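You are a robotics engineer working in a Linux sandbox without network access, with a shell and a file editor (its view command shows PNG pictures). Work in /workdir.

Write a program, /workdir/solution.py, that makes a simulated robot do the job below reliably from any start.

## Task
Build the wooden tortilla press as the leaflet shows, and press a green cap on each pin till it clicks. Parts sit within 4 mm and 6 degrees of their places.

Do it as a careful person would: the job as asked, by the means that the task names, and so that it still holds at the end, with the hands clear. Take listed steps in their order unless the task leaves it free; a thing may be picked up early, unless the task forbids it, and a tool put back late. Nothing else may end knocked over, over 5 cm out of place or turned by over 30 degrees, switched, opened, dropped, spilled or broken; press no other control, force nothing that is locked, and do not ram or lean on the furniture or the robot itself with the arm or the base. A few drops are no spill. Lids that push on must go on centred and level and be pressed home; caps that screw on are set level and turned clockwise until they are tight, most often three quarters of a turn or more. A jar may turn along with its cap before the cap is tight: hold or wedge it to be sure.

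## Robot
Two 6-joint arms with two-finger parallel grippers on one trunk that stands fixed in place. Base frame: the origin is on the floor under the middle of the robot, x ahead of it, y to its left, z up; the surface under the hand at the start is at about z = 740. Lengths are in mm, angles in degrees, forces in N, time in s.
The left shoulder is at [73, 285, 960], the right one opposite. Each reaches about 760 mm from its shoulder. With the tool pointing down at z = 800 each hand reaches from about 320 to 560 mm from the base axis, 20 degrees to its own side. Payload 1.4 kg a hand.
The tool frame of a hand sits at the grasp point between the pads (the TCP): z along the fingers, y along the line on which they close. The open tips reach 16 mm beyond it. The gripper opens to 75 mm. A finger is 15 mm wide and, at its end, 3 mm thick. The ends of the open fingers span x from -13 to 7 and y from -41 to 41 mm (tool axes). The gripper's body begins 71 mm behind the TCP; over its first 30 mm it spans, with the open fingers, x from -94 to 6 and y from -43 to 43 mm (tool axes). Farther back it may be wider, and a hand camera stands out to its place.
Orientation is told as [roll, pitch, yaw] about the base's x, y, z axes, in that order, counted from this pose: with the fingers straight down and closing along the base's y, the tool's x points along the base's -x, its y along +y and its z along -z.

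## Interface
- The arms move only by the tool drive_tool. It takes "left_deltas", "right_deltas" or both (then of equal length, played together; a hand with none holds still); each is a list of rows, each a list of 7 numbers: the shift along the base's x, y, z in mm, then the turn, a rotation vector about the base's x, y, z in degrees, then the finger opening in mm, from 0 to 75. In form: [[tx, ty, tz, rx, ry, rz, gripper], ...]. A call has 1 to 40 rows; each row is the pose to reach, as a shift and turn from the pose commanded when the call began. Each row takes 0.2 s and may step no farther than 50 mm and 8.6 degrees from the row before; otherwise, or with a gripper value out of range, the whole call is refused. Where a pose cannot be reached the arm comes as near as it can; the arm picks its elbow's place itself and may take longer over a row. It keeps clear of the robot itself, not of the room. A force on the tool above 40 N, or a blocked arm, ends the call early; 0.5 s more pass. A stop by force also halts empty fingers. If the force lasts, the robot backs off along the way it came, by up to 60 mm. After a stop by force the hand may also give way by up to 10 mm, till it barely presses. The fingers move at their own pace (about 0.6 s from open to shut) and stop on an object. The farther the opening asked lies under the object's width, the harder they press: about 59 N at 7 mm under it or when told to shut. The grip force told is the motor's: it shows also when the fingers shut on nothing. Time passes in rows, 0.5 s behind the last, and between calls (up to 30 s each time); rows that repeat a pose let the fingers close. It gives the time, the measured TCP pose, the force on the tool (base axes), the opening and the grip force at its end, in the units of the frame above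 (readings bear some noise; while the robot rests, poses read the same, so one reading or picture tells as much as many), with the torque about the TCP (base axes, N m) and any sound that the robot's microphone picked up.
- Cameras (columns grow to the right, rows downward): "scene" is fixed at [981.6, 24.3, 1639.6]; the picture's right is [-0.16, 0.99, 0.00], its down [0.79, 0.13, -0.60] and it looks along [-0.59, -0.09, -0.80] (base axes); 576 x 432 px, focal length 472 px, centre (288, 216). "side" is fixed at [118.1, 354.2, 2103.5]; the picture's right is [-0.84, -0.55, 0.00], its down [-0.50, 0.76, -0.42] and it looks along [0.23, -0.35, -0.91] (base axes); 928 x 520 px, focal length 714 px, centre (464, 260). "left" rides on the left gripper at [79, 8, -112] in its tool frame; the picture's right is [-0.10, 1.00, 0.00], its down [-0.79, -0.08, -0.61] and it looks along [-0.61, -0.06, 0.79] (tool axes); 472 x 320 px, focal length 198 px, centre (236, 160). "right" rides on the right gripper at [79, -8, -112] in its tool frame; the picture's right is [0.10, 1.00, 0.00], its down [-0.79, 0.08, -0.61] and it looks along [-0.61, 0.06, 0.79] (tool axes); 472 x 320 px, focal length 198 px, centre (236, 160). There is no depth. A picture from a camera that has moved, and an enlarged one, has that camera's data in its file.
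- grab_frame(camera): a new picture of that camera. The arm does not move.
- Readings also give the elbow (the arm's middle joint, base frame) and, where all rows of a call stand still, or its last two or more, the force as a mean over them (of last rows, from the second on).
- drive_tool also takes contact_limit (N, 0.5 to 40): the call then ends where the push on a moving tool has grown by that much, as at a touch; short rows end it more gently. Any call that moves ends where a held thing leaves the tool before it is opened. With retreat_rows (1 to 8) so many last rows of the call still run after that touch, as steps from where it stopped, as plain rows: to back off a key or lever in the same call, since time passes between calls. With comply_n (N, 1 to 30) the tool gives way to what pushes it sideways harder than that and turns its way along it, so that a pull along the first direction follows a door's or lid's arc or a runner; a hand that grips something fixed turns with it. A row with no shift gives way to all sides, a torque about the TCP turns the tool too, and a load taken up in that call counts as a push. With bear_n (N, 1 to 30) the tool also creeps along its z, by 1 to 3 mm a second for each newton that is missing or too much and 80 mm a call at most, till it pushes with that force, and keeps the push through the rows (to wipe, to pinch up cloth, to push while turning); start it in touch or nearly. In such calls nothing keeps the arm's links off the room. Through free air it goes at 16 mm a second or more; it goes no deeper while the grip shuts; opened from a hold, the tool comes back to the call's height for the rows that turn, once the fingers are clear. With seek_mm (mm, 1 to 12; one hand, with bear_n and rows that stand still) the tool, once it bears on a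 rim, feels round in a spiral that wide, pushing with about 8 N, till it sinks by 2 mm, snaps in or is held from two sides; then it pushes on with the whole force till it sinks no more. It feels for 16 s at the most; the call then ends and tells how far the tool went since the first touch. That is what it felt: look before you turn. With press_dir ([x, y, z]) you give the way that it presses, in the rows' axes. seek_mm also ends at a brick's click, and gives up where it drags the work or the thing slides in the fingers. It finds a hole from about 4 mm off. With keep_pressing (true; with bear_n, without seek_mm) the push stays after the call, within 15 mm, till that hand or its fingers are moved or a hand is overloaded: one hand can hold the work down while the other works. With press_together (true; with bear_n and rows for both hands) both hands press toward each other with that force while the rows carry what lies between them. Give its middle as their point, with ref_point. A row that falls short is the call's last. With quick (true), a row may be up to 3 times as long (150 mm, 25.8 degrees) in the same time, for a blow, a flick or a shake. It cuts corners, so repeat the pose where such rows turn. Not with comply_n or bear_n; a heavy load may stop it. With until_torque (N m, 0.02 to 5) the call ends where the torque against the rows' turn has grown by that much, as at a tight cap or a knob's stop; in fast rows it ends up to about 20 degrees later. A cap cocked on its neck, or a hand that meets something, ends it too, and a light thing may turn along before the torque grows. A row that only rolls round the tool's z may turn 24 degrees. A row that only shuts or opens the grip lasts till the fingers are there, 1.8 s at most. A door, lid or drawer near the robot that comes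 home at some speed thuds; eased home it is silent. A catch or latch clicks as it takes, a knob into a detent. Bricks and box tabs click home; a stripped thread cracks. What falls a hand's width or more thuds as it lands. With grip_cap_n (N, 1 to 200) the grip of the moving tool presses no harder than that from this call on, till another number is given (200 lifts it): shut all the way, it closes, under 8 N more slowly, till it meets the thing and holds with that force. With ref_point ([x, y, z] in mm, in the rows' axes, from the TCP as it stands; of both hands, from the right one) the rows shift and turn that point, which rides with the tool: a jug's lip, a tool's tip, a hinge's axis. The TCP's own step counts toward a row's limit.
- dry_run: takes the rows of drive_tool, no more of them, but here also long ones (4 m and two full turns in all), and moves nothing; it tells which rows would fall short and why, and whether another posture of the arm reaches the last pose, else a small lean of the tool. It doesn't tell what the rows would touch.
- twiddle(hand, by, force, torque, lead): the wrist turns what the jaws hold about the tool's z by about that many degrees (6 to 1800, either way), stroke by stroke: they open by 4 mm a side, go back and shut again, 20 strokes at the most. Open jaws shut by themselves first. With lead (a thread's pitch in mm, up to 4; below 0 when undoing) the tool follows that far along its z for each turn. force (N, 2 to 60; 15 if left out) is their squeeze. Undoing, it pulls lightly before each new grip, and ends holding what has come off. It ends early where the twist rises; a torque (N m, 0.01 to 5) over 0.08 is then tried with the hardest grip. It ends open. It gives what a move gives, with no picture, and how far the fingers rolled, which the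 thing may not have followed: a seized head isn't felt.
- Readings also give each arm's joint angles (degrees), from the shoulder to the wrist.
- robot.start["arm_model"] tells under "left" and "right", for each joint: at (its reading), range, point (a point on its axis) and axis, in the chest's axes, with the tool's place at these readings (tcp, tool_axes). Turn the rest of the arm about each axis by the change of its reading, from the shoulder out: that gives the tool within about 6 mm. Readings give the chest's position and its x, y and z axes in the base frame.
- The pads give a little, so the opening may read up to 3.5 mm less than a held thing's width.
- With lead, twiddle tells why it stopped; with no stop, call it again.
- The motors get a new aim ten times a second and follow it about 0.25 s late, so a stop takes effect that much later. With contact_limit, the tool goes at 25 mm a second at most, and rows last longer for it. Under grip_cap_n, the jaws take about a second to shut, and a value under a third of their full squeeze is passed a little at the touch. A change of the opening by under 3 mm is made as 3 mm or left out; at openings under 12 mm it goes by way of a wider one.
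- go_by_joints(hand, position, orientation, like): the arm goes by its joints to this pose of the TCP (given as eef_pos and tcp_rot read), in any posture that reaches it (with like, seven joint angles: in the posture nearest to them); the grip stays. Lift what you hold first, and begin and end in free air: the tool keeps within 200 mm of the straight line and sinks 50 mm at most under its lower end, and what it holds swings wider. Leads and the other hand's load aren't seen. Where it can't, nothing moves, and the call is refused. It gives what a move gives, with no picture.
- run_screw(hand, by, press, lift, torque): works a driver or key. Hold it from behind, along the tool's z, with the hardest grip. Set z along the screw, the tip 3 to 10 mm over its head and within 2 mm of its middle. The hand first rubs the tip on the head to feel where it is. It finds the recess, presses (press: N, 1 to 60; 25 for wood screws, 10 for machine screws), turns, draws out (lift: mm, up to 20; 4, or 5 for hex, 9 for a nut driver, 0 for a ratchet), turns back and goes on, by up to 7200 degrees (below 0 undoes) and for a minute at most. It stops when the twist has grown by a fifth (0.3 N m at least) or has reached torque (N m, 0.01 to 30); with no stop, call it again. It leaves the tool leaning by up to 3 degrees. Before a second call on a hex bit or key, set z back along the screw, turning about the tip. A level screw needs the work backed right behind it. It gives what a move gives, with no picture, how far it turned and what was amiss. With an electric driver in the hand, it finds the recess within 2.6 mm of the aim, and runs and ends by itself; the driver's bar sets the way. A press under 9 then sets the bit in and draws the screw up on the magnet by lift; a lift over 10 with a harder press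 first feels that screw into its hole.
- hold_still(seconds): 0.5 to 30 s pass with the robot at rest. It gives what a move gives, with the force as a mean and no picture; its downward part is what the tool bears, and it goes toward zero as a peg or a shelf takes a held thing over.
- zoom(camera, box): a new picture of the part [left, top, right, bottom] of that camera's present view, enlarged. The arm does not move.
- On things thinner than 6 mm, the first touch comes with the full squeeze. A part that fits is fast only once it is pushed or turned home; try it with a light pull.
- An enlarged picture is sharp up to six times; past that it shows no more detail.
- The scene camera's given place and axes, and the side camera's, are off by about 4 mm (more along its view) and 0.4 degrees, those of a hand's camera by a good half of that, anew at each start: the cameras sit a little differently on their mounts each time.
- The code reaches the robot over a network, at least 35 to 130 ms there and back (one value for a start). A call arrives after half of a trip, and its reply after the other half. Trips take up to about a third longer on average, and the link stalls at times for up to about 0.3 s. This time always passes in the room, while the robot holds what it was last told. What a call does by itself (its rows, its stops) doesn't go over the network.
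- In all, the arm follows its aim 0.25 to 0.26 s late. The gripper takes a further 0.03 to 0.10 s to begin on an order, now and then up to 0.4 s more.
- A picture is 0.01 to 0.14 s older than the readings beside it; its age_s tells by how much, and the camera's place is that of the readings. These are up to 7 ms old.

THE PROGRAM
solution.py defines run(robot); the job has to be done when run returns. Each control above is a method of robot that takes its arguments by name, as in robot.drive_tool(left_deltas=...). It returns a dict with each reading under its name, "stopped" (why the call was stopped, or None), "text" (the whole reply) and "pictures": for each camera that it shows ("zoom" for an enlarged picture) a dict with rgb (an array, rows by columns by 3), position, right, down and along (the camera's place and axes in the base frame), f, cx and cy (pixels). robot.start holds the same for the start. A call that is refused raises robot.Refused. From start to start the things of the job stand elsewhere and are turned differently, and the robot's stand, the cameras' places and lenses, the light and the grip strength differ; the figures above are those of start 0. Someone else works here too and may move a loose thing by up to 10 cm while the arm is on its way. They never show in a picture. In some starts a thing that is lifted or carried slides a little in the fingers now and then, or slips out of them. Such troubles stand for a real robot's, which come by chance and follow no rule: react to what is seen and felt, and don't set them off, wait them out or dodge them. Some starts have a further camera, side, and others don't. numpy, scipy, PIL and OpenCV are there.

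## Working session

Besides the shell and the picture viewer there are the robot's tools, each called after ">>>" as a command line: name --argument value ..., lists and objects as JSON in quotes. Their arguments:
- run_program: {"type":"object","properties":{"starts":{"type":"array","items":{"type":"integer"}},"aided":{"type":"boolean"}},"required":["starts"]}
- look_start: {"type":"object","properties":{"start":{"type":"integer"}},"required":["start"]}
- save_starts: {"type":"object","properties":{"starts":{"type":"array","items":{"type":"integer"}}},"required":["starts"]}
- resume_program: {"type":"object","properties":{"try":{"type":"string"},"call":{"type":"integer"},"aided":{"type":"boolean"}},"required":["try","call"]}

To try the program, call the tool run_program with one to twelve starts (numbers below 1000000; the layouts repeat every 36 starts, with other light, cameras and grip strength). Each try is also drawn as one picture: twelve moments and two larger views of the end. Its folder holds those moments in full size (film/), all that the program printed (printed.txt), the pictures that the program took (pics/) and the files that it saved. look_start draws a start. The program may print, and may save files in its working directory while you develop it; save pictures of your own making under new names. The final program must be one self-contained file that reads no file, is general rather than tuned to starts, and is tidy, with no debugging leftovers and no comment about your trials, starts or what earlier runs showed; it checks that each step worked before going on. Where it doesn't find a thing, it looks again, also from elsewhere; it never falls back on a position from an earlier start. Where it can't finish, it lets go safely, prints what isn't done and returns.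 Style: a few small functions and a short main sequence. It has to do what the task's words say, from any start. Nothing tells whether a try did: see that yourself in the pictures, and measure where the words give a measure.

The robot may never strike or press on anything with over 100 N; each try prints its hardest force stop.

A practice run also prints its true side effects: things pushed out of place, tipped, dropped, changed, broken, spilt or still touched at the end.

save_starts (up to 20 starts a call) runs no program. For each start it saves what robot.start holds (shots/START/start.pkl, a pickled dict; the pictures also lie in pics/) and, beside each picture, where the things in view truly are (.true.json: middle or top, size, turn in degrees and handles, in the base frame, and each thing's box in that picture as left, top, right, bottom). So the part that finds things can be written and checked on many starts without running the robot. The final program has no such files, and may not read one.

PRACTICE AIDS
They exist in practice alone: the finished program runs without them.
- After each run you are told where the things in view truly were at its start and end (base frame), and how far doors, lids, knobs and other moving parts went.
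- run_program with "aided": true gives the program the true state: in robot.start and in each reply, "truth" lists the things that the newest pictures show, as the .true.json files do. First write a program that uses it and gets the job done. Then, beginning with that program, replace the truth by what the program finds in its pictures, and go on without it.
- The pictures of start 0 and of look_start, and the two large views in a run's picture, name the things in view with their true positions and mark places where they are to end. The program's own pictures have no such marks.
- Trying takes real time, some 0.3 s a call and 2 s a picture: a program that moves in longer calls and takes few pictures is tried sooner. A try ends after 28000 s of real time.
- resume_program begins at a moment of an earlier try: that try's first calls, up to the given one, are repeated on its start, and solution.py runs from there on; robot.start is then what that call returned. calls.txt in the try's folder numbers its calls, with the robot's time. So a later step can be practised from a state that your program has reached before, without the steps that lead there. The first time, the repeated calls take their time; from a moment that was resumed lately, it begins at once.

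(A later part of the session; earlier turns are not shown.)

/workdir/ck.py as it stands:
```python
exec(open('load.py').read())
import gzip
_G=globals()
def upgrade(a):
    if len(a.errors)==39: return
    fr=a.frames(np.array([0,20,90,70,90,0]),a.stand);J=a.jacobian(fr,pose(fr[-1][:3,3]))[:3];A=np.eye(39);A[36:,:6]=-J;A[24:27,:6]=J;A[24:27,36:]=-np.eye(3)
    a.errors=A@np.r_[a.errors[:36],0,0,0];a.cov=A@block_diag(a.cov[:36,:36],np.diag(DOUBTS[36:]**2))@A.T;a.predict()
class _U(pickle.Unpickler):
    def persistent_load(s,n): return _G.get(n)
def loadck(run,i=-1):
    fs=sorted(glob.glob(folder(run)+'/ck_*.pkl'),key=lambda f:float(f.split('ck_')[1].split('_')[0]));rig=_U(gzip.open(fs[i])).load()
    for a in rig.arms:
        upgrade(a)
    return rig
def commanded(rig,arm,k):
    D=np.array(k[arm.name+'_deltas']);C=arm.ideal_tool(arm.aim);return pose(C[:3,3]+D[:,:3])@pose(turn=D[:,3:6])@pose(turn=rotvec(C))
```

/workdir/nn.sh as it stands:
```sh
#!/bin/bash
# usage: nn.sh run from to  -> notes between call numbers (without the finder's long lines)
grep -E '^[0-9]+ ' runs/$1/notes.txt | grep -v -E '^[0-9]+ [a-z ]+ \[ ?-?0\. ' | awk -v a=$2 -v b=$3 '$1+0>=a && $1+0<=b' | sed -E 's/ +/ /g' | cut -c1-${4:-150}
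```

```bash
cd /workdir && cat lib/f_motion.py lib/g_look.py lib/k_jobs.py lib/i_survey.py
```

```text
# ---------------------------------------------------------------- moving

PARKED = np.array([-25, -10, 100, 70, 90, 0.])
STILL, HERE = np.zeros(3), np.eye(4)
TRUNK = Shape([((-95, -440, 798), (157, 440, 855))] + [((20, y - 40, 855), (100, y + 40, 1000)) for y in (-300, 300)], pitch=999)


def clearance(movers, obstacles, most=30.0):
    """The least distance between the movers, at each of their many poses, and the obstacles."""
    least = np.full(len(movers[0].local), most)
    for mover in movers:
        skin, middle, half = mover.shape.skin, mover.shape.middle, mover.shape.half
        for body in obstacles:
            local = inv(body.T) @ mover.local
            centres, extents = carry(local, [middle])[:, 0], np.abs(local[:, :3, :3]) @ half
            for low, high in body.shape.boxes:
                near = np.maximum(low - centres - extents, centres - extents - high).max(1) < least
                if near.any():
                    points = np.float32(local[near, :3, :3]) @ np.float32(skin.T) + np.float32(local[near, :3, 3:])
                    apart = np.maximum(np.float32(low)[:, None] - points, points - np.float32(high)[:, None])
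                    least[near] = np.minimum(least[near], apart.max(1).min(1))
    return least


def room_from_robot(arm, postures, width, load=()):
    """The room between the hand and the rest of the robot, as it truly is and as the robot itself reckons it."""
    hand, upper_arm, forearm, wrist, camera = arm.solids(np.vstack([postures, postures - arm.bend(postures)]), width)
    folded = [Body('', body.shape, inv(upper_arm.local) @ body.local) for body in (hand, camera)]
    trunk = Body('trunk', TRUNK, arm.true_stand() @ inv(arm.stand))
    room = np.minimum(clearance([hand, forearm, wrist, camera], [trunk], 45.0),
                      clearance(folded, [Body('', upper_arm.shape, HERE)], 45.0) + 4)
    room = (room.reshape(2, -1) - [[4], [11]]).min(0)
    return np.minimum(room, clearance(load, [trunk])) if load else room


def room_along(rig, arm, postures):
    width = max(arm.width, arm.grip)
    solids = arm.solids(postures, width)
    load = [Body('load', arm.held.shape, solids[0].local @ arm.grasp())] if arm.held else []
    return np.minimum(clearance(solids + load, rig.obstacles(arm)), room_from_robot(arm, postures, width, load))


def route(rig, arm, goal):
    """Joint aims that take the arm to the goal, well clear of everything."""
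    ends = np.array([arm.q, goal])
    end_room, end_tools = room_along(rig, arm, ends), arm.true_frames(ends)[-1]
    for attempt in range(500):
        size, chance, care = min(attempt, 60) ** 0.5, attempt > 3, 1 - attempt / 600
        above = arm.solve(moved(end_tools, size * (7 * Z + chance * RANDOM.normal(0, 3, (2, 3)))))
        vias = ends + size * (chance * RANDOM.normal(0, 2, (2, 6)) + (0, -7, 0, 5, 0, 0))
        stops = np.array([arm.q, above[0], *vias, above[1], goal])
        wanted = np.isfinite(arm.strain(stops)) & (attempt > 0) & (RANDOM.random(6) > 0.3 * chance)
        legs = list(itertools.pairwise([arm.q, *stops[1:-1][wanted[1:-1]], goal]))
        path = np.array([q for leg in legs for q in steps(arm, *leg, 15, 4)])
        away = norm((arm.true_frames(path)[-1][:, None] - end_tools)[..., :3, 3], axis=-1)
        if (room_along(rig, arm, path) >= np.minimum((end_room - 3 + 0.15 * care * away).min(1), 25 * care)).all():
            return [q for leg in legs for q in steps(arm, *leg)]
    raise Setback(f'no free way for the {arm.name} arm')


def travel(rig, arm, goal):
    """Goes round all obstacles to a posture, and eases into it."""
    if np.isnan(goal).any():
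        raise Setback(f'out of the {arm.name} arm\'s reach')
    path = np.array([arm.q, *route(rig, arm, goal)])
    last = np.linspace(path[-2], goal, 11)[[5, 8, 9, 10]]
    play(rig, arm, np.vstack([path[1:-1], last]))
    if arm.adrift and not arm.held:
        rig.regain(arm)


def aims_for(arm, postures, force=STILL, tip=HERE):
    """Aims that make the joints pass through the postures in spite of friction and load."""
    ahead = postures[np.minimum(np.arange(len(postures)) + 1, len(postures) - 1)]
    behind = np.vstack([arm.q, arm.q, postures])[:len(postures)]
    lags = arm.lag(postures, np.clip((ahead - behind) / 0.12, -1, 1))
    return np.clip(postures + lags + arm.give(postures, force, tip), LOWER + 3, UPPER - 3)


def play(rig, arm, postures, force=STILL, tip=HERE):
    """Goes through the postures, and learns from the last stretch how far the joints trail."""
    if np.isnan(postures).any():
        raise Setback(f'out of the {arm.name} arm\'s reach')
    stretch = postures[-1] - np.vstack([arm.q, postures])[-6:][0]
    rig.drive({arm: aims_for(arm, postures, force, tip)})
    arm.drags += 0.25 * np.clip(postures[-1] - arm.q, -0.6, 0.6) * (np.outer((-1, 1), stretch) > 2)


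def glide(rig, arm, target, tip=HERE, force=STILL, pace=5.0):
    """Moves the tip (a frame riding on the tool) straight to the target, by about pace mm a row."""
    start = arm.tool @ tip
    way = gap(start, target)
    count = int(max(norm(way[:3]), 3 * norm(way[3:])) / pace) + 2
    shares = np.r_[0.02, np.arange(1, count) / (count - 0.6), 1]
    play(rig, arm, arm.solve(nudge(start, np.outer(shares, way)) @ inv(tip)), force, tip)


def creep(rig, arm, target, tip, within, force=STILL):
    """A short step toward the target, by those of the sticky joints that are likeliest to bring the tip within the bounds."""
    here, within = arm.tool @ tip, np.array(within)
    miss, slopes = gap(here, target) / within, arm.jacobian(arm.true_frames(arm.q), here) / within[:, None]
    used = grid(*[(0, 1)] * 6)[1:]
    changes = np.linalg.pinv(slopes * used[:, None]) @ miss * used
    scatter = used * JUMP * norm(slopes, axis=0) * np.where(changes * arm.lean < 0, 1.5, 1)
    change = changes[np.argmin(norm(miss - changes @ slopes.T, axis=1) ** 2 + norm(scatter, axis=1) ** 2)]
    change = change / max(1, np.abs(change).max() / 6)
    way, rest = np.sign(change), arm.q + arm.give(arm.q, STILL, tip)
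    lag = np.where(way * (arm.aim - rest - arm.lag(arm.q, way)) > 0, arm.aim - rest, arm.lag(arm.q, way))
    lag = np.clip(lag, arm.lag(arm.q, -1) - 0.6, arm.lag(arm.q, 1) + 0.6)
    aim = np.clip(arm.q + arm.give(arm.q, force, tip) + lag + change, LOWER + 3, UPPER - 3)
    rig.drive({arm: aim - np.outer((0.8, 0.5, 0.25, 0), change)})


def settle(rig, arm, target, tip, within):
    """Creeps up on the target till the tip is within the bounds."""
    for _ in range(7):
        if (np.abs(gap(arm.tool @ tip, target)) >= within).any():
            creep(rig, arm, target, tip, within)


def set_grip(rig, arm, opening):
    arm.grip = float(min(opening, 75))
    rig.drive({arm: [arm.aim] * 4})


def park(rig, arm):
    if norm(arm.q - PARKED) > 10:
        travel(rig, arm, PARKED)


def rise(rig, arm):
    if arm.tool[2, 3] < rig.stage.T[2, 3] + 200:
        travel(rig, arm, arm.q - (0, 20, 0, 0, 0, 0))


# ---------------------------------------------------------------- looking

def take_bearings(rig, views):
    """Places a camera whose pose is still doubtful by the bed and the board."""
    camera, solids = views[0].camera, [rig.stage] + rig.placed()
    start, doubt = camera.local, camera.cov
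    swivel(views[0], [rig.stage])
    camera.cov = spread(np.sqrt(np.diag(doubt)[:3]) + 5, 1)
    fit(views[:1], [rig.stage], [camera], solids)
    camera.cov = spread(3, 0.5)
    share, count = agreement(fit(views, [rig.stage], [camera], solids, (0.5, 0.1)), rig.stage)
    if share > 0.55 and count > 100:
        camera.cov = inv(inv(camera.cov) + inv(doubt))
        return True
    camera.local, camera.cov = start, doubt
    return False


def observe(rig, views, parts=()):
    """Fits the cameras and the given parts to the views; returns the agreement for each view and body."""
    cameras = list(dict.fromkeys([view.camera for view in views] + [part.parent for part in parts if part.parent]))
    found = fit(views, [rig.stage, *parts], cameras + list(parts), [rig.stage] + rig.placed())
    for arm in rig.arms:
        if arm.camera in cameras:
            arm.learn()
    for camera in rig.fixed:
        if camera in cameras:
            camera.cov = camera.cov + spread(0.1, 0.01)
    return found


def sight(rig, camera, points):
    """The share of the points that the camera can see now."""
    view = View(rig.lenses[camera.name], camera)
    solids = [rig.stage] + rig.placed() + rig.blockers(camera)
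    return np.mean(view.holds(*view.project(points)) & (first_hit(camera.T[:3, 3], points, solids, 1) > 0.97))


def fixed_views(rig, point, span):
    """Enlarged views of the point from those fixed cameras that see it."""
    around = point + grid((-20, 20), (-20, 20), (10, 30))
    return [rig.snap(camera, point, span) for camera in rig.fixed if sight(rig, camera, around) > 0.4]


def vantage(rig, arm, point, distance, side=Z):
    """The cost and the posture from which the arm's camera sees the point best, from about that side."""
    back = unit(side + RANDOM.normal(0, 0.5, (1500, 3)))
    right = unit(np.cross(back, RANDOM.normal(size=back.shape)))
    eyes = pose(point + back * distance * RANDOM.uniform(0.9, 1.2, (len(back), 1)))
    eyes[:, :3, :3] = np.stack([right, np.cross(right, back), -back], -1)
    postures = arm.solve(eyes @ spin(X, -17) @ inv(arm.mount))
    costs = arm.strain(postures) + 4 * (1 - back @ unit(side)) + np.nan_to_num(norm(postures - arm.q, axis=1)) / 150
    best = np.argsort(costs)[:min(60, np.isfinite(costs).sum())]
    for k in best[room_along(rig, arm, postures[best]) > 25] if len(best) else ():
        if first_hit(eyes[k, :3, 3], point[None], rig.placed() + rig.other(arm).solids())[0] > 0.85:
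            return costs[k], postures[k]
    return np.inf, None


def overview(rig, point, span, distance=340, side=Z, arms=None):
    """Views of the surroundings of a point from the better placed of the arms, fit to keep."""
    offers = [(*vantage(rig, arm, point, distance, side), arm) for arm in arms or rig.arms]
    _, posture, arm = min(offers, key=lambda offer: offer[0])
    if posture is None:
        return []
    try:
        travel(rig, arm, posture)
    except Setback:
        return []
    views = rig.glance(arm, point, span)
    if np.diag(arm.camera.cov)[3:].max() < 0.6:
        observe(rig, views)
    elif take_bearings(rig, views):
        arm.learn()
    else:
        return []
    for view in views:
        view.camera = Body(arm.name, None, arm.camera.T, arm.camera.cov)
    return views


# ---------------------------------------------------------------- the steps of the leaflet

@dataclasses.dataclass
class Job:
    """One part's place in the press, in the bed's frame."""
    name: str
    place: tuple
    turns: np.ndarray  # the turns that leave the part as it was
    way: np.ndarray  # along which it goes in
    depth: float  # how far it goes from first touch to its place
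    lead: tuple  # its point that goes in first
    leeway: tuple  # how far it may be off its place, in mm and degrees
    hosts: tuple = ()  # the jobs whose parts take this one
    helpers: tuple = ()  # the other arm's solids, at each of the postures in which it can help
    part: Part = None

    def seat(self, rig):
        shifts = [carry(host.part.T - rig.stage.T @ pose(host.place), host.part.shape.hole)[0] for host in self.hosts]
        return moved(rig.stage.T @ pose(self.place), sum(shifts, STILL) / max(1, len(shifts)))

    def supports(self, rig):
        """The parts that take this one, taken to be nearer their seats till measured anew; a pin may roll and slide out."""
        for host in self.hosts:
            seat, slack = host.seat(rig), np.abs(host.way) * X
            miss = gap(seat, host.part.T)
            host.part.local = nudge(seat, miss * (1 + np.r_[slack * (miss[0] < 0), slack]) / 2)
            host.part.cov = spread(0.55 + 0.6 * slack, 0.7 + 2 * slack)
        return [host.part for host in self.hosts]

    def seats(self, rig):
        """Poses at which the hand may let go; a pin may be left short of its place, to be pushed home by its head."""
        if not self.way[0]:
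            return self.seat(rig) @ self.turns
        shorts = np.outer((3, 17) if self.name == 'pin' else [3], -self.way)
        return (self.seat(rig) @ pose(shorts[:, None], np.outer(np.arange(0, 360, 15), X))).reshape(-1, 4, 4)

    def left(self, rig, poses):
        """How far a part at the pose(s) still has to go in."""
        return (self.seat(rig) - poses)[..., :3, 3] @ rig.stage.T[:3, :3] @ self.way

    def way_out(self, rig, poses):
        return np.multiply.outer(self.left(rig, poses) - self.depth - 12, rig.stage.T[:3, :3] @ self.way)

    def lift(self, rig, part):
        """The shift that frees a part once it is gripped."""
        return self.way_out(rig, part.T) if self.engages(rig, part) else LIFT

    def nearest_turn(self, rig, part):
        return self.turns[norm(gap(self.seat(rig), part.T @ self.turns)[:, 3:], axis=1).argmin()]

    def miss(self, rig, part):
        """Shift and turn from the place to the part."""
        return gap(self.seat(rig), part.T @ self.nearest_turn(rig, part)) * (1, 1, 1, 1 - abs(self.way[0]), 1, 1)

    def candidates(self, rig):
        loose = [part for part in rig.placed() if part.name == self.name and not part.fitted]
        return [part for part in loose if rig.holder(part) or self.engages(rig, part)] or loose

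    def check(self, rig):
        """Whether the step is done: a part sits free in the place, or a cap has clicked onto its pin."""
        for part in self.candidates(rig) if self.part is None else ():
            sits = (np.abs(self.miss(rig, part)) <= self.leeway).all()
            if self.engages(rig, part): note('  miss', self.name, self.miss(rig, part))
            if not rig.holder(part) and (rig.clicked() and self.engages(rig, part) if self.name == 'cap' else sits):
                self.part, part.fitted, part.local = part, True, part.T @ self.nearest_turn(rig, part)
        return self.part is not None

    def engages(self, rig, part):
        miss = self.miss(rig, part)
        return norm(np.cross(miss[:3], self.way)) < 10 and abs(miss[:3] @ self.way) < self.depth and norm(miss[3:]) < 15


def leaflet_steps():
    half, eighth = spin(Z, np.array([0, 180])), spin(X, np.arange(0, 360, 45))
    posts = [Job(name, (x, y, 4.2 + height / 2), half, -Z, 23.8, (0, 0, -height / 2), (2.5, 2.5, 1.5, 4, 4, 4))
             for x in (21.8, -21.8) for name, y, height in (('tall post', -112, 99.8), ('short post', 112, 74.6))]
    tall, short = posts[::2], posts[1::2]
    lid = Job('lid', (0, 0, 28), half[:1], -Z, 29.3, (0, 112, 33.6), (2.5, 2.2, 2.2, 2, 2, 2), short)
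    lever = Job('lever', (0, 11.5, 86), spin(Y, np.array([0, 180])), -Z, 30, (0, -123.5, 0), (2.5, 2.2, 2.2, 2, 4, 2), tall)
    pins = [Job('pin', (-0.8, y, z), eighth, X, 72, (44, 0, 0), (3, 3, 3, 5, 5, 5), hosts)
            for y, z, hosts in ((112, 61.3, short), (-112, 86.3, tall))]
    caps = [Job('cap', (40.2, *pin.place[1:]), eighth, -X, 12.3, (-9.3, 0, 0), pin.leeway, [pin]) for pin in pins[::-1]]
    return [*posts, lid, pins[0], lever, pins[1], *caps]


TABLE = (-260, -900, -100), (600, 500, -12)
LAUNDRY = ((-200, -700, -12), (22, -478, 32)), ((100, -700, -12), (280, -475, 42))
KEEP_OUT = ((-260, -700, 0), (200, 450, 105)), ((130, -400, 0), (500, 400, 140)), ((220, -400, 0), (500, 400, 260))


def spot_stage(view, stage):
    """The merit and the pose of the best match for the board and the bed; a first match may be off along the board."""
    def trial(T):
        body = Body(stage.name, stage.shape, T, spread((6, 6, 3), (0.4, 0.4, 1)))
        share, count = agreement(fit([view], [body], [body]), body)
        return share * count / (count + 20), body.T

    places, yaws = grid(np.arange(300, 700, 6), np.arange(-400, 400, 6), [752]), spin(Z, np.arange(-8, 9, 1.5))
    _, first = best_of([(0, HERE)] + [trial(T) for T in candidates([view], [], stage, yaws, places, 6, 6)])
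    return best_of([trial(first @ pose(shift * Y)) for shift in range(-240, 241, 10)])


def find_stage(rig):
    """Finds the board and the bed with the fixed cameras, swinging the arms out of their way, and places these cameras."""
    for swings in ((0, 0), (-35, -35), (65, -35), (-35, 65), (20, 20), (-65, -65)):
        rig.drive({arm: steps(arm, arm.aim, PARKED + (swing, 0, 0, 0, 0, 0)) for arm, swing in zip(rig.arms, swings)})
        views = [rig.snap(camera) for camera in rig.fixed]
        merit, T = best_of([spot_stage(view, rig.stage) for view in views])
        note('stage', swings, merit, T[:3, 3])
        if merit > 0.68:
            rig.stage.local = T = pose([*T[:2, 3], 752], rotvec(T) * Z)
            rig.fixed = [v.camera for v in views if take_bearings(rig, [v, rig.snap(v.camera, T[:3, 3], 400)])]
            rig.table, rig.laundry = rig.furniture = [Body('', Shape(boxes, pitch=999), T) for boxes in ([TABLE], LAUNDRY)]
            return
    raise Setback('the press bed is not to be seen')


def survey(rig):
    """Views of the whole work place."""
    spots = carry(rig.stage.T, [(-60, -250, 0), (-60, 0, 0), (-60, 250, 0)])
    views = [rig.snap(camera, spot, 520) for camera in rig.fixed for spot in spots]
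    for arm, spots in ((rig.right, [(0, -100), (-130, -130), (-130, -370), (100, -400), (120, -150)]),
                       (rig.left, [(0, 60), (-140, 120), (0, 290), (130, 60)])):
        for x, y in spots:
            views += overview(rig, carry(rig.stage.T, [(x, y, 20)])[0], 250, arms=[arm])
        park(rig, arm)
    return views


def find_parts(rig):
    """Finds the parts whose places are not known, keeping high above them, then settles which way round they lie."""
    def missing():
        return [part for part in rig.parts if part.local is None]

    views, rig.keep_out = [], [Body('anything', Shape(KEEP_OUT, pitch=999), rig.stage.T)]
    try:
        for part in missing():
            if part.hunches:
                locate(rig, part, part.hunches[0][:3, 3], (140, 140), sides=SIDES[:3])
        for sides in ((), SIDES[:1], SIDES[1:]):
            views += survey(rig) if missing() else []
            for part in missing():
                middle, reach = ((260, 0, 0), (100, 250)) if part.name == 'leaflet' else ((0, -50, 0), (240, 480))
                locate(rig, part, carry(rig.stage.T, [middle])[0], reach, views, sides)
    finally:
        rig.keep_out = []
    for part in rig.placed():
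        if part.unsure and not missing():
            make_sure(rig, part)
    if lost := missing():
        rig.parts.sort(key=lambda part: part not in lost)
        for part in rig.parts:
            if not part.fitted and not rig.holder(part):
                part.local, part.hunches = None, []
        raise Setback(f'the {lost[0].name} is not to be found')
```

```bash
cd /workdir && cat lib/j_plan.py lib/h_find.py xe.py xn.py
```

```text
# ---------------------------------------------------------------- planning

BACK = pose(-45 * Z)  # where the tool stands before it takes hold and after it lets go
LIFT = 45 * Z
HARDEST_PUSH = 28
TENON = 21.5  # the width that a grip across a post's lower end may meet instead of the post's own
SLACK = 13  # by which the fingers open wider than what they take
# tool poses that point away from the shoulder, with a corner of the fingertips at the origin
POKES = spin(Z, np.array([0, 0, 180])) @ spin(Y, np.array([142, 134, 212])) @ pose([(-7, 0, -16), (-7, 0, -16), (7, 0, -16)])


@dataclasses.dataclass
class Move:
    """A part is taken with a grip and brought to a pose, which is its seat or a place to change hands.

    With a skew the hand comes turned by that angle, and the closing fingers swing the part round.
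    """
    cost: float
    part: Part
    arm: Arm
    grip: np.ndarray
    width: float
    skew: float
    target: np.ndarray
    final: bool


def swung(poses, centres, angle):
    """The pose(s) turned about the vertical through the centre(s)."""
    return pose(centres) @ spin(Z, angle) @ pose(-centres) @ poses


def skewed(tools, angle):
    return swung(tools, (tools @ PINCH)[..., :3, 3], angle)


def opening(width, skew=0):
    return float(min(75, width + SLACK + 0.85 * abs(skew)))


def reach_costs(rig, tools, floors, ways_out):
    """For each pose of a part, each arm and each grip: how hard it is to hold it there, to come and to go."""
    corners = np.vstack([grid(*box.T) for box in gripper_shape(40).boxes])
    possible = (tools[..., 2, :3] @ corners.T).min(-1) + tools[..., 2, 3] > floors[:, None]
    costs = np.full((len(tools), 2, tools.shape[1]), np.inf)
    for side, arm in enumerate(rig.arms):
        stages = tools, tools @ BACK, moved(tools, ways_out[:, None])
        costs[:, side][possible] = sum(arm.strain(arm.solve(T[possible])) for T in stages) / 2
    return costs


def push_costs(arm, tools, point, force):
    """How far the soft joints must aim beyond each tool pose to push with the force at the point; infinite if too far."""
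    q, costs = arm.solve(tools), np.full(tools.shape[:-2], np.inf)
    reached = np.isfinite(arm.strain(q))
    if reached.any():
        aims = q[reached] + arm.give(q[reached], force, inv(tools[reached]) @ pose(point))
        possible = np.minimum(aims - LOWER - (0, 0, 15, 0, 0, 0), UPPER - aims).min(-1) > 3
        costs[reached] = np.where(possible, norm((arm.ideal_tool(aims) - tools[reached])[:, :3, 3], axis=1) / 50, np.inf)
    return costs


def crowding(rig, arm, part, tool, width, way_out, skew=0):
    """A cost that rises as the room for the arm runs out when it holds the part with the tool at that pose."""
    things = [thing for thing in rig.things() if thing is not part]
    shut = arm.solve(moved(tool, np.outer((0, 0.2, 0.5, 1), way_out))), width
    wide = arm.solve(np.array([tool, tool @ pose(-20 * Z), tool @ BACK])), opening(width, skew)
    room = min(min(clearance(arm.solids(*way), things).min(),
                   room_from_robot(arm, *way).min() / 2 + (1.5 if arm.held is part else -0.5)) for way in (shut, wide))
    if skew:
        room = min(room, clearance(arm.solids(*wide), [part]).min() - 1)
        if not lies_free(rig, part, swung(part.T, (tool @ PINCH)[:3, 3], skew)):
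            return np.inf
    return 1.5 / (room + 1) if room > -0.3 else np.inf


def hindrance(rig, job, arm, tool, width):
    """A cost for a hand that waits before the job's place where it cannot see its fingertips, or bars the other arm."""
    hit = first_hit((tool @ arm.mount)[:3, 3], (tool @ PINCH)[None, :3, 3], [part for part in rig.parts if part.fitted], -4)
    room = clearance(job.helpers, arm.solids(arm.solve(tool), width), 27.0).max() if job.helpers else 27
    return 6 * (hit[0] < 1) + 2 * (27 - room)


def lies_free(rig, part, T):
    return not sunk(part.shape, T, [rig.stage] + [other for other in rig.placed() if other is not part], 3)


def resting_places(rig, part, turns, count):
    """Poses in which the part can be put down on the board or the bed, clear of the rest."""
    holder, draw = rig.holder(part), np.random.default_rng(rig.setbacks)
    upside = -holder.grasp()[2, :3] if holder else part.T[2, :3]
    rests = [max(rest @ turns, key=lambda T: T[2, :3] @ upside) for rest in part.rests]
    places = carry(rig.stage.T, draw.uniform((-190, -370, 0), (70, 370, 0), (4000, 3)))
    places[:, 2] = floor_under(places, [rig.stage])
    poses = pose(places, np.outer(draw.uniform(0, 360, 4000), Z)) @ draw.choice(rests, 4000)
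    feet = carry(poses, part.shape.middle + part.shape.half * grid(*[(-0.7, 0.7)] * 3))
    poses = poses[(np.abs(floor_under(feet.reshape(-1, 3), [rig.stage]).reshape(-1, 8) - places[:, 2:]) < 1).all(1)]
    poses = poses[clearance([Body('', part.shape, moved(poses, 6 * Z))], [rig.stage]) > 5]
    return poses[clearance([Body('', part.shape, poses)], [p for p in rig.placed() if p is not part]) > 12][:count]


def cheapest_chain(costs, seats):
    """The cheapest list of (pose, arm, grip) from the first pose to a seat, by way of the other poses."""
    onward = np.where(seats, 0, np.inf)
    for _ in range(3):
        carried = (costs + onward[:, None, None]).min(0)
        onward = np.where(seats, 0, 3 + (costs + carried).min((1, 2)))
        onward[0] = np.inf
    carried, chain, at = (costs + onward[:, None, None]).min(0), [], 0
    while not seats[at] and np.isfinite((costs[at] + carried).min()) and len(chain) < 8:
        side, grip = np.unravel_index((costs[at] + carried).argmin(), carried.shape)
        chain += [(at, side, grip), (at := (costs[:, side, grip] + onward).argmin(), side, grip)]
    return chain if seats[at] else []


def plan(rig, part, job, stopovers, skew):
    """The first move of the cheapest way to bring the part to its seat, with so many places to change hands at."""
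    holder, seats = rig.holder(part), job.seats(rig)
    grips, widths = part.grips, part.widths
    extras = part.costs + np.random.default_rng(rig.setbacks).uniform(0, 0.4 * rig.setbacks, len(grips))
    if holder:
        grips, widths, extras = np.r_[grips, [inv(holder.grasp()) @ pose(-2.5 * Z)]], np.r_[widths, holder.width], np.r_[extras, 0]
    poses = np.concatenate([[part.T], seats, resting_places(rig, part, job.turns, stopovers)])
    is_seat = np.isin(np.arange(len(poses)) - 1, range(len(seats)))
    tools, floors = poses[:, None] @ grips, floor_under(poses[:, :3, 3], [rig.stage] + rig.furniture)
    ways_out = np.where(is_seat[:, None], job.way_out(rig, poses), LIFT)
    tools[0], floors[0], ways_out[0] = skewed(tools[0], skew), -np.inf, job.lift(rig, part)
    costs, checked = reach_costs(rig, tools, floors, ways_out) + extras / 2 + 0.5, set()
    costs[is_seat] += job.left(rig, seats)[:, None, None] / 7
    if job.name == 'cap':
        side = int(job.place[1] < 0)
        costs[is_seat, side] += push_costs(rig.arms[side], tools[is_seat], seats[0, :3, 3], HARDEST_PUSH * job.way)
        costs[is_seat, 1 - side] = np.inf
    if holder:
        checked.add(start := (0, rig.arms.index(holder), len(grips) - 1))
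        costs[0], costs[start] = np.inf, 0
    while len(checked) < 800 and (chain := cheapest_chain(costs, is_seat)):
        if checked.issuperset(chain):
            at, side, grip = chain[1]
            cost = sum(costs[link] + 1.5 for link in chain) + abs(skew) / 8
            note('plan', part.name, cost, skew, [(int(a), int(s), int(g)) for a, s, g in chain], len(checked))
            return Move(cost, part, rig.arms[side], grips[grip], widths[grip], skew, poses[at], is_seat[at])
        for at, side, grip in set(chain) - checked:
            costs[at, side, grip] += crowding(rig, rig.arms[side], part, tools[at, grip], widths[grip], ways_out[at],
                                              skew * (at == 0)) - 0.5
            if is_seat[at] and np.isfinite(costs[at, side, grip]):
                costs[at, side, grip] += hindrance(rig, job, rig.arms[side], moved(tools[at, grip], ways_out[at]), widths[grip])
        checked.update(chain)
    return None


def best_move(rig, parts, job):
    """The cheapest first move for any of the parts: direct if that is easy, with a skew if nothing else will do."""
    for stopovers, skews in ((0, [0]), (300, [0]), (300, [-15, 15, -25, 25]), (300, [-35, 35, -43, 43])):
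        moves = [move for part in parts for skew in skews if (move := plan(rig, part, job, stopovers, skew))]
        best = min(moves, key=lambda move: move.cost, default=None)
        if best and (stopovers or best.cost < 7 + 2 * abs(job.way[0])):
            return best
    return None


def best_drag(rig, posts, job):
    """For posts that no grip can take: the arm, the post, the tool's pose in its hole, and the shift that helps most."""
    offers = []
    for arm, post, heading, length in itertools.product(rig.arms, posts, np.arange(0, 360, 30), (30, 50)):
        start, shift = post.T, length * spin(Z, heading)[:3, 0]
        hole = carry(start, post.shape.hole)[0] + 7 * Z
        x, y, _ = hole - arm.stand[:3, 3]
        tools = pose(hole, np.arctan2(y, x) / RAD * Z) @ POKES
        tools = [T for T in tools if np.isfinite(arm.strain(arm.solve(np.array([T, moved(T, shift), T @ BACK])))).all()
                 and crowding(rig, arm, post, T, 0, shift) < np.inf]
        if tools and abs(start[2, 0]) > 0.8 and lies_free(rig, post, moved(start, shift)):
            post.local = moved(start, shift)
            move = best_move(rig, [post], job)
            offers.append((-move.cost if move else RANDOM.random() - 99, arm, post, inv(start) @ tools[0], shift))
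            post.local = start
    if not offers:
        raise Setback(f'no way to take the {job.name}')
    return best_of(offers)[1:]


# ---------------------------------------------------------------- finding things

WAYS = np.vstack([Z, spin(Z, np.arange(8) * 22.5)[:, :3, 0]])
CONVINCING, CERTAIN = 0.57, 0.7  # the merits from which a find counts, and from which it needs no second look
SIDES = Z, Z - X, Z + X, Z - Y, Z + Y
FLIPS = pose(turn=[0 * X, 180 * Z, 180 * Y, 180 * X])


def likeness(colours, hue):
    """How well colours match a hue, which is given by the logarithms of red and of blue over green."""
    logs = np.log(colours + 12)
    return np.exp(-0.5 * sum(((logs[..., k] - logs[..., 1] - mean) / width) ** 2 for k, (mean, width) in zip((0, 2), hue)))


def clue_maps(view, known, hue, blur):
    """For each pixel, how clearly an unexplained edge runs by along each of the WAYS, and how well the hue fits."""
    unexplained = np.ones(view.size[::-1], np.float32)
    for body in known:
        _, pixels, _, normals, _, _ = outline(view, body, visible_edges(view, body, known, 3))
        lines = np.stack([pixels + normals[:, ::-1] * (-k, k) for k in (-2.5, 2.5)], 1)
        cv2.polylines(unexplained, list(np.int32(lines)), False, 0, 3)
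    columns, rows = np.meshgrid(*(np.float32(np.arange(n) - c) for n, c in zip(view.size, view.centre)))
    normals = [(rows * z - view.f * y, view.f * x - columns * z) for x, y, z in (WAYS @ view.camera.T[:3, :3]).tolist()]
    maps = [edges - 0.7 * cv2.blur(edges, (int(12 * blur),) * 2) for edges in edge_maps(view, normals, blur, unexplained)]
    return np.dstack(maps + [likeness(view.image, hue)])


def free_depth(view, pixels, bodies):
    """How far the view reaches at each pixel before it meets one of the bodies."""
    blocks = grid(*(np.arange(2, n + 2, 4) for n in view.size))
    ends = carry(view.camera.T, np.c_[(blocks - view.centre) / view.f, np.ones(len(blocks))])
    depths = first_hit(view.camera.T[:3, 3], ends, bodies + view.blockers, 1).reshape(-1, (view.size[1] + 3) // 4)
    return depths[pixels[:, 0] // 4, pixels[:, 1] // 4]


def evidence(views, known, hue, cells, size):
    """For each cell of space, the mean clues from those views in which nothing hides it."""
    total, count = np.zeros((len(cells), len(WAYS) + 1), np.float32), np.full((len(cells), 1), 0.5, np.float32)
    for view in views:
        pixels, depth = view.project(cells)
        seen = np.flatnonzero(view.holds(pixels, depth, 2))
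        pixels = pixels[seen].astype(int)
        clear = depth[seen] < free_depth(view, pixels, known) + 2 * size
        if clear.any():
            maps = clue_maps(view, known, hue, 0.5 * size * view.f / np.median(depth[seen]))
            total[seen[clear]] += maps[pixels[clear, 1], pixels[clear, 0]]
            count[seen[clear]] += 1
    return total / count


def floor_under(points, bodies):
    """The height of the highest of the bodies at each point's place."""
    floor = np.full(len(points), -np.inf)
    for body in bodies:
        local = carry(inv(body.T), points)[:, :2]
        for low, high in body.shape.boxes:
            inside = ((local > low[:2]) & (local < high[:2])).all(1)
            floor[inside] = np.maximum(floor[inside], body.T[2, 3] + high[2])
    return floor


def sunk(shape, T, bodies, depth):
    return bool(clearance([Body('', shape, T[None])], bodies)[0] < -depth)


def candidates(views, known, thing, rests, places, size, most):
    """The poses, among the resting poses at the places, that the views bear out best."""
    shape = thing.shape
    chosen = np.unique(np.c_[shape.points // (3 * size), shape.edge], axis=0, return_index=True)[1]
    chosen = chosen[::len(chosen) // 70 + 1]
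    ways = np.abs(shape.along[chosen] @ rests[:, :3, :3].swapaxes(1, 2) @ WAYS.T).argmax(-1)
    ways = np.c_[ways, np.full((len(rests), len(shape.core)), len(WAYS))]
    points = np.round(carry(rests, np.vstack([shape.points[chosen], shape.core])) / size).astype(int)
    steps = np.round(places / size).astype(int)
    low, high = steps.min(0) + points.min((0, 1)), steps.max(0) + points.max((0, 1)) + 1
    cells = (np.indices(high - low).reshape(3, -1).T + low) * size
    clues, strides = evidence(views, known, thing.hue, cells, size).T.ravel(), np.cumprod([1, *(high - low)[:0:-1]])[::-1]
    starts, scores = (steps - low) @ strides, []
    for shifts in points @ strides + ways * len(cells):
        edges, hues = (sum(clues[starts + k] for k in some) / len(some) for some in np.split(shifts, [len(chosen)]))
        scores.append(edges * (hues + 0.1))
    scores = np.array(scores)
    found = []
    while len(found) < most and scores.max() > 0:
        rest, place = np.unravel_index(scores.argmax(), scores.shape)
        T = moved(rests[rest], places[place])
        alike = np.sum(np.abs(np.sum(rests * rests[rest], 1)[:, :3]), 1) > 2.85
        near = (np.abs((places - places[place]) @ T[:3, :3]) < 2.2 * size + 0.15 * shape.half).all(1)
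        scores[np.ix_(alike, near)] = -1
        found += [T] * (not sunk(shape, T, known, 5))
    return found


def hole_signs(view, body, solids):
    """Up to 1 for each of the body's holes that the view shows; below 0 where it shows a plain face instead."""
    marks, signs = body.shape.points[body.shape.flat], 0
    for side in np.unique(np.sign(marks[:, 0])):
        rim = marks[np.sign(marks[:, 0]) == side]
        points = carry(body.T, np.vstack([rim.mean(0) + size * (rim - rim.mean(0)) for size in (0.45, 1.6)]))
        pixels, depth = view.project(points)
        if view.holds(pixels, depth).all() and (first_hit(view.camera.T[:3, 3], points, solids + view.blockers, 0.3) > 1).all():
            inside, around = np.median(np.log(view.image[tuple(pixels[:, ::-1].astype(int).T)] + 12).reshape(2, -1, 3), 1)
            clearness = np.clip(np.sqrt(np.linalg.eigvalsh(np.cov(pixels.T))[0] + 1e-6) / 2 - 0.4, 0, 1)
            signs += clearness * min(np.abs(inside - around).max() / 0.22 - 0.8, 1)
    return signs


def audition(views, known, part, T, leeway, loose=True):
    """Fits a copy of the part, starting from T; returns how well it does, and the copy."""
    axes = np.kron(np.eye(2), T[:3, :3])
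    trial = Body(part.name, part.shape, T, axes.T @ leeway @ axes)
    share, count = agreement(fit(views, [trial], [trial], known + [trial], (1, 0.4, 0.15, 0.05)), trial)
    merit = share * count / (count + 20) + 0.15 * np.tanh(sum(hole_signs(view, trial, known + [trial]) for view in views))
    core, hues = carry(trial.T, part.shape.core), [0]
    for view in views:
        pixels, depth = view.project(core)
        seen = view.holds(pixels, depth) & (first_hit(view.camera.T[:3, 3], core, known + view.blockers, 1) > 1)
        hues.extend(likeness(view.image[tuple(pixels[seen, ::-1].astype(int).T)], part.hue))
    return merit * min(1, 0.5 + np.mean(hues)) * (not (loose and sunk(part.shape, moved(trial.T, 3 * Z), known, 3))), trial


def find(rig, part, views, middle, reach):
    """The likeliest pose of the part within reach of the middle, its merit, and its lead over the part turned round."""
    known, size = [rig.stage] + [other for other in rig.placed() if other is not part], part.grain
    places = middle * (1, 1, 0) + grid(*(np.arange(-r, r, size) for r in reach), [0])
    places[:, 2] = floor_under(places, [rig.stage] + rig.furniture)
    places, trials = places[np.isfinite(places[:, 2])], [(0, Body(part.name, None, pose(middle)))]
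    trials += [audition(views, known, part, T, spread(4, 4), loose=False) for T in part.hunches]
    for rests, leeway in ((part.rests, spread((size, size, 1), (1, 1, 8))), (part.leans, spread(6, 8))):
        turned = (spin(Z, np.arange(0, 360, part.yaw_step))[:, None] @ rests).reshape(-1, 4, 4)
        if len(places) and (rests is part.rests or best_of(trials)[0] < CERTAIN):
            guesses = candidates(views, known, part, turned, places, size, part.guesses)
            trials += [audition(views, known, part, T, leeway) for T in guesses]
            for changes, leaders in ((FLIPS[1::2], 5), (part.slides, 1), (FLIPS, 1)):
                starts = [trial.T for _, trial in sorted(trials, key=lambda trial: -trial[0])[:leaders]]
                trials += [audition(views, known, part, T @ change, leeway) for T in starts for change in changes]
    merit, best = best_of(trials)
    rivals = [m for m, t in trials[-len(FLIPS):] if norm(carry(t.T - best.T, part.shape.hole)) > 10]
    note(part.name, np.array([t[0] for t in trials]), max(rivals, default=0))
    return best, merit, merit - max(rivals, default=0)


def best_of(trials):
    return max(trials, key=lambda trial: trial[0])


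def locate(rig, part, middle, reach, views=(), sides=SIDES):
    """Looks for the part, in the views and then from one side after the other, till it is found."""
    views, focus, span = list(views), middle, 2 * min(*reach, 170) + 2 * part.shape.half.max()
    for side in [None] * bool(views) + list(sides):
        if side is not None:
            views += overview(rig, focus, span, max(200, 0.9 * span), side) + fixed_views(rig, focus, span)
        best, merit, lead = find(rig, part, views, middle, reach)
        if merit > CONVINCING:
            part.local, part.cov, part.unsure = best.local, best.cov, lead < 0.11 or merit < CERTAIN
            return
        if merit > 0.4:
            focus = best.T[:3, 3]


def make_sure(rig, part):
    """Looks at a part from close by, and for its hole from either end, till it is clear how it lies."""
    views, part.hunches = [], [part.T]
    for T in part.T @ FLIPS:
        hole = carry(T, part.shape.hole)[0]
        views += overview(rig, hole, 130, 200, 1.1 * Z - T[:3, 0]) + fixed_views(rig, hole, 130)
        best, merit, lead = find(rig, part, views, part.T[:3, 3], (16, 16))
        if merit > CONVINCING and lead > 0.09:
            break
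    part.local, part.cov, part.unsure = best.local if merit > CONVINCING else None, best.cov, False


def sound_out(rig, arm, views, part):
    """Unless the hand's views bear out where its camera is thought to be, searches round about for a better pose."""
    marks = [rig.stage] + [other for other in rig.placed() if other.fitted or (other is part and not arm.held)]
    camera, trials, doubt = arm.camera, [], arm.camera.cov
    for size in range(40):
        step = RANDOM.multivariate_normal(np.zeros(6), size / 12 * (doubt + spread(3, 0.3)))
        camera.local, camera.cov = nudge(arm.expected, step), doubt + (size > 0) * spread(1.5, 0.2)
        agreed = np.concatenate([[0], *fit(views, marks, [camera], [rig.stage] + rig.placed()).values()])
        if not size or agreed.mean() > 0.64:
            trials.append(((agreed - 0.5).sum() - norm(gap(arm.expected, camera.local)) - 15 * (size > 0), camera.local))
        if not size and agreed.mean() > 0.74 and np.diag(doubt).max() < 1.5:
            break
    best = best_of(trials)[1]
    if size: note('  sounded', gap(arm.expected, best), np.sqrt(np.diag(doubt)), trials[0][0], best_of(trials)[0], len(agreed))
    arm.expect(best)


def backing(found, part, camera):
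    """The part's agreement with all views, or with those of the camera if that is clearly less."""
    share, count = agreement(found, part)
    near, seen = agreement({key: piece for key, piece in found.items() if key[0].camera is camera}, part)
    return min(share, near + 0.05 + (seen < 40)), count


def remeasure(rig, arm, part, doubt, point=None, hosts=()):
    """Measures the part anew from close by, with the parts that are to take it; tells whether it is there."""
    span, point = (60 + 2 * part.shape.half.max(), part.T[:3, 3]) if point is None else (110, point)
    views = rig.glance(arm, point, span) + fixed_views(rig, point, span)
    sound_out(rig, arm, views[:2], part)
    before, part.cov = part.local, part.cov + doubt
    share, count = backing(observe(rig, views, [part, *hosts]), part, arm.camera)
    note('  confirm', part.name, share, count, gap(before, part.local), np.sqrt(np.diag(part.cov)))
    hidden = count < 25 and arm.held is part
    if share < 0.72 and not hidden:
        trials = [(share + 0.04, part.local)]
        while len(trials) < (12 if best_of(trials)[0] > 0.76 else 60):
            step = RANDOM.multivariate_normal(np.zeros(6), (4 + len(trials) / 6) * doubt)
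            part.local, part.cov = nudge(before, step), 3 * doubt
            share, count = agreement(fit(views, [part], [part], [rig.stage] + rig.placed()), part)
            trials.append((share * (count > 25), part.local))
        part.local, part.cov = best_of(trials)[1], doubt
        share, count = backing(observe(rig, views, [part, *hosts]), part, arm.camera)
        note('  again', part.name, share, count, gap(before, part.local), np.array([t[0] for t in trials]))
    if share < 0.6 or count < 25:
        part.local, part.cov = before, doubt
    return hidden or part.local is not before


def confirm(rig, arm, part, *details):
    if not remeasure(rig, arm, part, *details):
        raise Setback(f'the {part.name} is not where it should be')


def run(robot):
    rig=resume(robot)
    try:
        if rig is None:
            rig=Rig(robot);rig.jobs=leaflet_steps();find_stage(rig)
        while job:=next_job(rig,rig.jobs):
            complete(rig,job);checkpoint(rig,job.name)
    except (Setback,robot.Refused) as e: print('GAVE UP',e);note('GAVE UP',e)
    tidy_up(rig,([j for j in rig.jobs if not j.part] or rig.jobs)[0]);note('END')
_run0=run
def run(robot):
    x=robot.start['left_eef_pos']
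    if round(x[0]*10)%4==0 or list(x)==[259.7, 76.8, 977.3]: robot.start['pictures'].pop('side',None);print('side camera masked')
    _run0(robot)
```

```bash
cd /workdir && ls runs | tail -8; cat t31.py; ./nn.sh 054_start193 318 420 170 | head -120
```

```text
052_start193
052_start196
052_start198
052_start200
052_start202
053_start198
054_start193
055_start196
exec(open('ck.py').read())
run=sys.argv[1];S,L=readlog(run);names=sys.argv[4].split(',');last=None;first=int(open(folder(run)+'/notes.txt').readline().split()[0]) if S['time']>.3 else 0
for i in range(int(sys.argv[2]),min(first+len(L),int(sys.argv[3])),int(sys.argv[5]) if len(sys.argv)>5 else 1):
    r=L[i-1-first][2]
    if isinstance(r,str) or not r.get('truth'): continue
    th=r['truth'];th=th['things'] if isinstance(th,dict) else th
    s=' | '.join(f"{t['name'][-5:]} {[int(x) for x in t['centre']]} y{t.get('yaw')} t{t.get('tilt')}" for t in th if any(n in t['name'] for n in names))
    if s!=last and s: print(i,s)
    last=s or last
318 CHECKPOINT pin 402.6
318 JOB lever (0, 11.5, 86) 0
318 plan lever 4.22 0 [(0, 0, 13), (1, 0, 13)] 2
322 sounded [ 0.2 -0.2 0.7 -0.4 0.1 -0. ] [0.8 0.7 0.7 0.1 0.2 0.2] 194.28 194.28 1113
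322 confirm lever 0.89 455 [-0.2 -0.5 0.6 0.8 -1.4 -0.4] [0.2 0.2 0.3 0.1 0.8 0.1]
324 arrive [ 0.3 0.5 -0. 0.2 -0.1 0.3]
325 width 27.7
328 sounded [-0.9 -0.2 0.1 -0.2 0. -0.3] [0.7 0.6 0.7 0.1 0.2 0.2] 136.2 136.2 591
328 confirm lever 0.86 188 [-0.1 0.4 0.2 1. -0.5 0.2] [0.2 2.6 0.7 0.7 1. 0.1]
328 plan lever 3.52 0 [(0, 0, 108), (1, 0, 108)] 2
333 sounded [-0.6 0.8 0.6 0.1 -0. 0.1] [0.5 1.2 1.3 0.1 0.2 0.2] 69.0 69.0 270
333 confirm lever 0.83 488 [ 0.4 -1.3 0.3 -0.8 -2.3 0.1] [0.1 0.3 0.6 0.3 0.3 0.1]
338 confirm lever 0.84 478 [ 0.3 0.1 1. -0.2 -0.2 -0.1] [0.1 0.3 0.5 0.3 0.3 0.1]
344 lined up [-0.1 0.6 33.1 -0. 0. -0.2] [ 0. -0. 0.]
349 confirm lever 0.84 463 [ 0. -0.2 0.2 0.1 -0. -0. ] [0.1 0.3 0.6 0.3 0.3 0.1]
349 step [-0.2 -0.3 30.1 0. 0.1 -0.3]
354 confirm lever 0.83 460 [ 0.1 0.2 -0. 0.5 0.1 -0. ] [0.1 0.3 0.6 0.3 0.3 0.1]
354 step [-0.2 -0.5 28.8 0.4 0.1 -0.3]
359 confirm lever 0.84 486 [-0.1 -0.8 -0.3 -0.5 -0.2 0.1] [0.1 0.3 0.5 0.3 0.3 0.1]
363 lined up [-0.1 0.2 32.2 -0.3 -0.1 0. ] [0.3 0.1 0. ]
368 confirm lever 0.83 469 [ 0.1 0.1 0.7 -0. 0.6 -0.1] [0.1 0.3 0.6 0.3 0.3 0.1]
368 step [ 2. -1.4 29. -0.5 0.2 -0.1]
373 confirm lever 0.84 424 [ 0.2 0.1 0.3 -0.2 -0.6 0.2] [0.1 0.3 0.5 0.3 0.3 0.1]
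373 step [ 1. -0.2 19.6 -0.1 0.5 -0.3]
374 step [-0.5 0.7 8.9 0.2 0.6 -0.2]
375 step [-0.2 1.6 3.7 0.5 -0.4 0.3]
376 step [ 1.2 -1.1 3.9 -0.3 -0.5 -0.1]
381 confirm lever 0.86 387 [ 0. 0.4 0.5 0.5 -0.1 -0.3] [0.1 0.4 0.5 0.3 0.3 0.1]
388 lined up [ 0.1 -1.2 7.6 0.6 -0. -0.2] [-0.5 -0.1 -0. ]
389 step [ 0.2 -0.1 4.4 0.3 -0.4 -0. ]
390 step [-0.3 0.1 2.9 0.4 -0.3 -0. ]
394 confirm lever 0.86 338 [-0.2 0.4 -0.2 0.1 0.1 0. ] [0.1 0.5 0.6 0.3 0.3 0.1]
394 sideways [ 0.4 -0.1 -4.1]
399 sounded [-3.3 0.7 -0.4 0.1 0.5 0.4] [0.4 1. 1.1 0.1 0.2 0.2] 86.78 175.37 803
399 confirm lever 0.83 204 [ 0.5 0.6 -0.7 0.4 1.8 0.6] [0.4 1.4 0.9 0.6 1.2 0.1]
399 miss lever [0.5 0.8 4.7 0.8 1.6 0.5]
399 miss lever [0.5 0.8 4.7 0.8 1.6 0.5]
399 JOB lever (0, 11.5, 86) 1
415 miss lever [ 0.7 0.6 2.4 -0.1 11.4 0.2]
415 miss lever [ 0.7 0.6 2.4 -0.1 11.4 0.2]
415 plan lever 4.87 0 [(0, 0, 16), (1, 0, 16)] 2
420 sounded [ 0.2 0.3 1.3 -0. -0.2 0.2] [0.6 0.9 1.6 0.1 0.2 0.2] 173.55 173.55 687
420 confirm lever 0.85 428 [ 0.1 0. -0. 0.3 -1.6 -0.1] [0.1 0.1 0.3 0.2 0.7 0.1]
```

```bash
cd /workdir && ./nn.sh 054_start193 420 1000 150 | grep -E "JOB|miss|sideways|SETBACK|CHECK|STOP|lined" | head -70; python3 t31.py 054_start193 319 420 'lever' 3 | head -40; grep -n "def lever_shape" -A8 lib/b_shapes.py
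```

```text
443 lined up [-0.3 -0.1 35.3 0.7 0. 0. ] [ 0. -0. 0.]
462 lined up [-0.8 1.6 32.6 -0.1 0.2 -0.1] [-0.6 1.9 0. ]
475 lined up [-1.6 1.3 34.1 0.2 0.2 0. ] [-1.5 0.7 0. ]
490 lined up [-1.3 0.4 33.7 0.3 0.2 -0.1] [-1.9 0.8 0. ]
507 lined up [-0.9 -0. 31.4 0. -0.1 -0.4] [-1.4 0.3 -0. ]
524 sideways [ 1.4 -0.5 -4.8]
530 miss lever [-0.3 0. 3.5 -0.2 4.4 0.6]
530 miss lever [-0.3 0. 3.5 -0.2 4.4 0.6]
530 JOB lever (0, 11.5, 86) 2
546 miss lever [-0.6 0.5 2.4 -0.1 10.1 0.2]
546 miss lever [-0.6 0.5 2.4 -0.1 10.1 0.2]
569 lined up [ 0.5 0.4 -33.8 -0.3 -0.4 -0.1] [ 0. -0. 0.]
591 lined up [ 1.4 1.2 -35.6 -0.3 0.3 -0.4] [-0.9 1.1 0. ]
618 sideways [ 0.4 -0.6 -4.4]
624 miss lever [ 0.9 0.1 4.2 -1.2 0.6 0.9]
624 miss lever [ 0.9 0.1 4.2 -1.2 0.6 0.9]
624 JOB lever (0, 11.5, 86) 3
630 miss lever [0.2 0.7 1.2 0.5 8.5 0.2]
630 miss lever [0.2 0.7 1.2 0.5 8.5 0.2]
655 lined up [ 0.1 0.2 32.5 0.2 0.3 -0.3] [ 0. -0. 0.]
677 lined up [-0.5 1.2 35.6 0.6 -0.2 -0.1] [-1. 1.1 0. ]
694 sideways [ 0.4 0.4 -3.4]
700 miss lever [ 0.2 -0.4 3.4 0.3 1.8 0.7]
700 miss lever [ 0.2 -0.4 3.4 0.3 1.8 0.7]
700 JOB lever (0, 11.5, 86) 4
715 miss lever [-0.6 -0.2 2. -0.4 10.3 0.4]
715 miss lever [-0.6 -0.2 2. -0.4 10.3 0.4]
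742 lined up [ 0.5 -0.4 33.7 -0.1 -0.2 -0.1] [ 0. -0. 0.]
761 lined up [-0.6 1.1 32.7 0. 0.1 -0. ] [-0.8 1.3 0. ]
783 lined up [-1. 2.7 35.5 0.4 0.1 -0.1] [-1.4 1.7 -0. ]
800 sideways [ 0.4 -1.4 -4.1]
807 miss lever [-0.9 1.6 2.6 -0.1 6. 0.6]
807 miss lever [-0.9 1.6 2.6 -0.1 6. 0.6]
807 JOB lever (0, 11.5, 86) 5
813 miss lever [-0.4 2. 1.5 0.4 9.1 0.5]
813 miss lever [-0.4 2. 1.5 0.4 9.1 0.5]
841 lined up [ 0.3 -0.1 34.6 0.3 0.1 -0.1] [ 0. -0. 0.]
863 lined up [-1. 1. 35.6 0.3 0.1 -0.2] [-0.8 1.1 0. ]
879 lined up [-1.9 0.5 33.2 0.4 0.1 -0.2] [-1.4 0.3 0. ]
901 lined up [-2.1 1.6 32.9 0.8 0.2 -0.3] [-2.6 1.7 0. ]
914 lined up [-0.5 -0.6 33.9 0.1 -0.3 -0.3] [-0.5 -0.2 0. ]
936 lined up [-3.1 1.3 34.8 -0. 0.5 -0.4] [-1.9 1.9 0. ]
953 lined up [ 0.2 1.2 35.4 0.2 -0.3 -0. ] [0. 1.2 0. ]
969 lined up [-1.2 0.8 33.8 0.4 0.3 0.3] [-0.7 0.8 0. ]
986 sideways [ 1.2 -0.5 -0. ]
993 miss lever [-1. 0.2 0.6 0.3 1.4 0. ]
994 CHECKPOINT lever 1013.8
994 JOB pin (-0.8, -112, 86.3) 0
319 lever [279, 283, 764] y-91.0 t0
328 lever [279, 283, 809] y-91.0 t0
331 lever [492, 166, 878] y-90.0 t1
334 lever [493, 165, 873] y-90.0 t3
337 lever [492, 165, 873] y-90.0 t3
340 lever [493, 165, 873] y-90.0 t3
343 lever [492, 166, 870] y-90.0 t3
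346 lever [492, 166, 867] y-90.0 t4
352 lever [493, 166, 866] y-90.0 t4
355 lever [489, 166, 866] y-90.0 t4
361 lever [493, 165, 869] y-90.0 t3
364 lever [494, 165, 864] y-90.0 t3
370 lever [493, 166, 855] y-90.0 t4
376 lever [493, 165, 840] y-90.0 t3
379 lever [492, 166, 846] y-90.0 t3
385 lever [491, 166, 844] y-90.0 t4
388 lever [491, 166, 845] y-90.0 t4
391 lever [491, 166, 842] y-90.0 t3
397 lever [492, 167, 840] y-90.0 t11
104:def lever_shape():
105-    box = (-14, -138.5, -12), (14, 138.5, 12)
106-    return Shape([box], block(*box, 2.2) + bore(14, -123.5, 0))
107-
108-
109-def pin_shape():
110-    edges = prism(polygon(10.9, 8), 0, -44, -28, 0.8) + rod(-27, 39, 3.85) + mark(polygon(2.2, 8), 0, (44, 0, 0))
111-    return Shape([((-44, -9, -9), (-28, 9, 9)), ((-28, -3.5, -3.5), (44, 3.5, 3.5))], edges, 1)
112-
```

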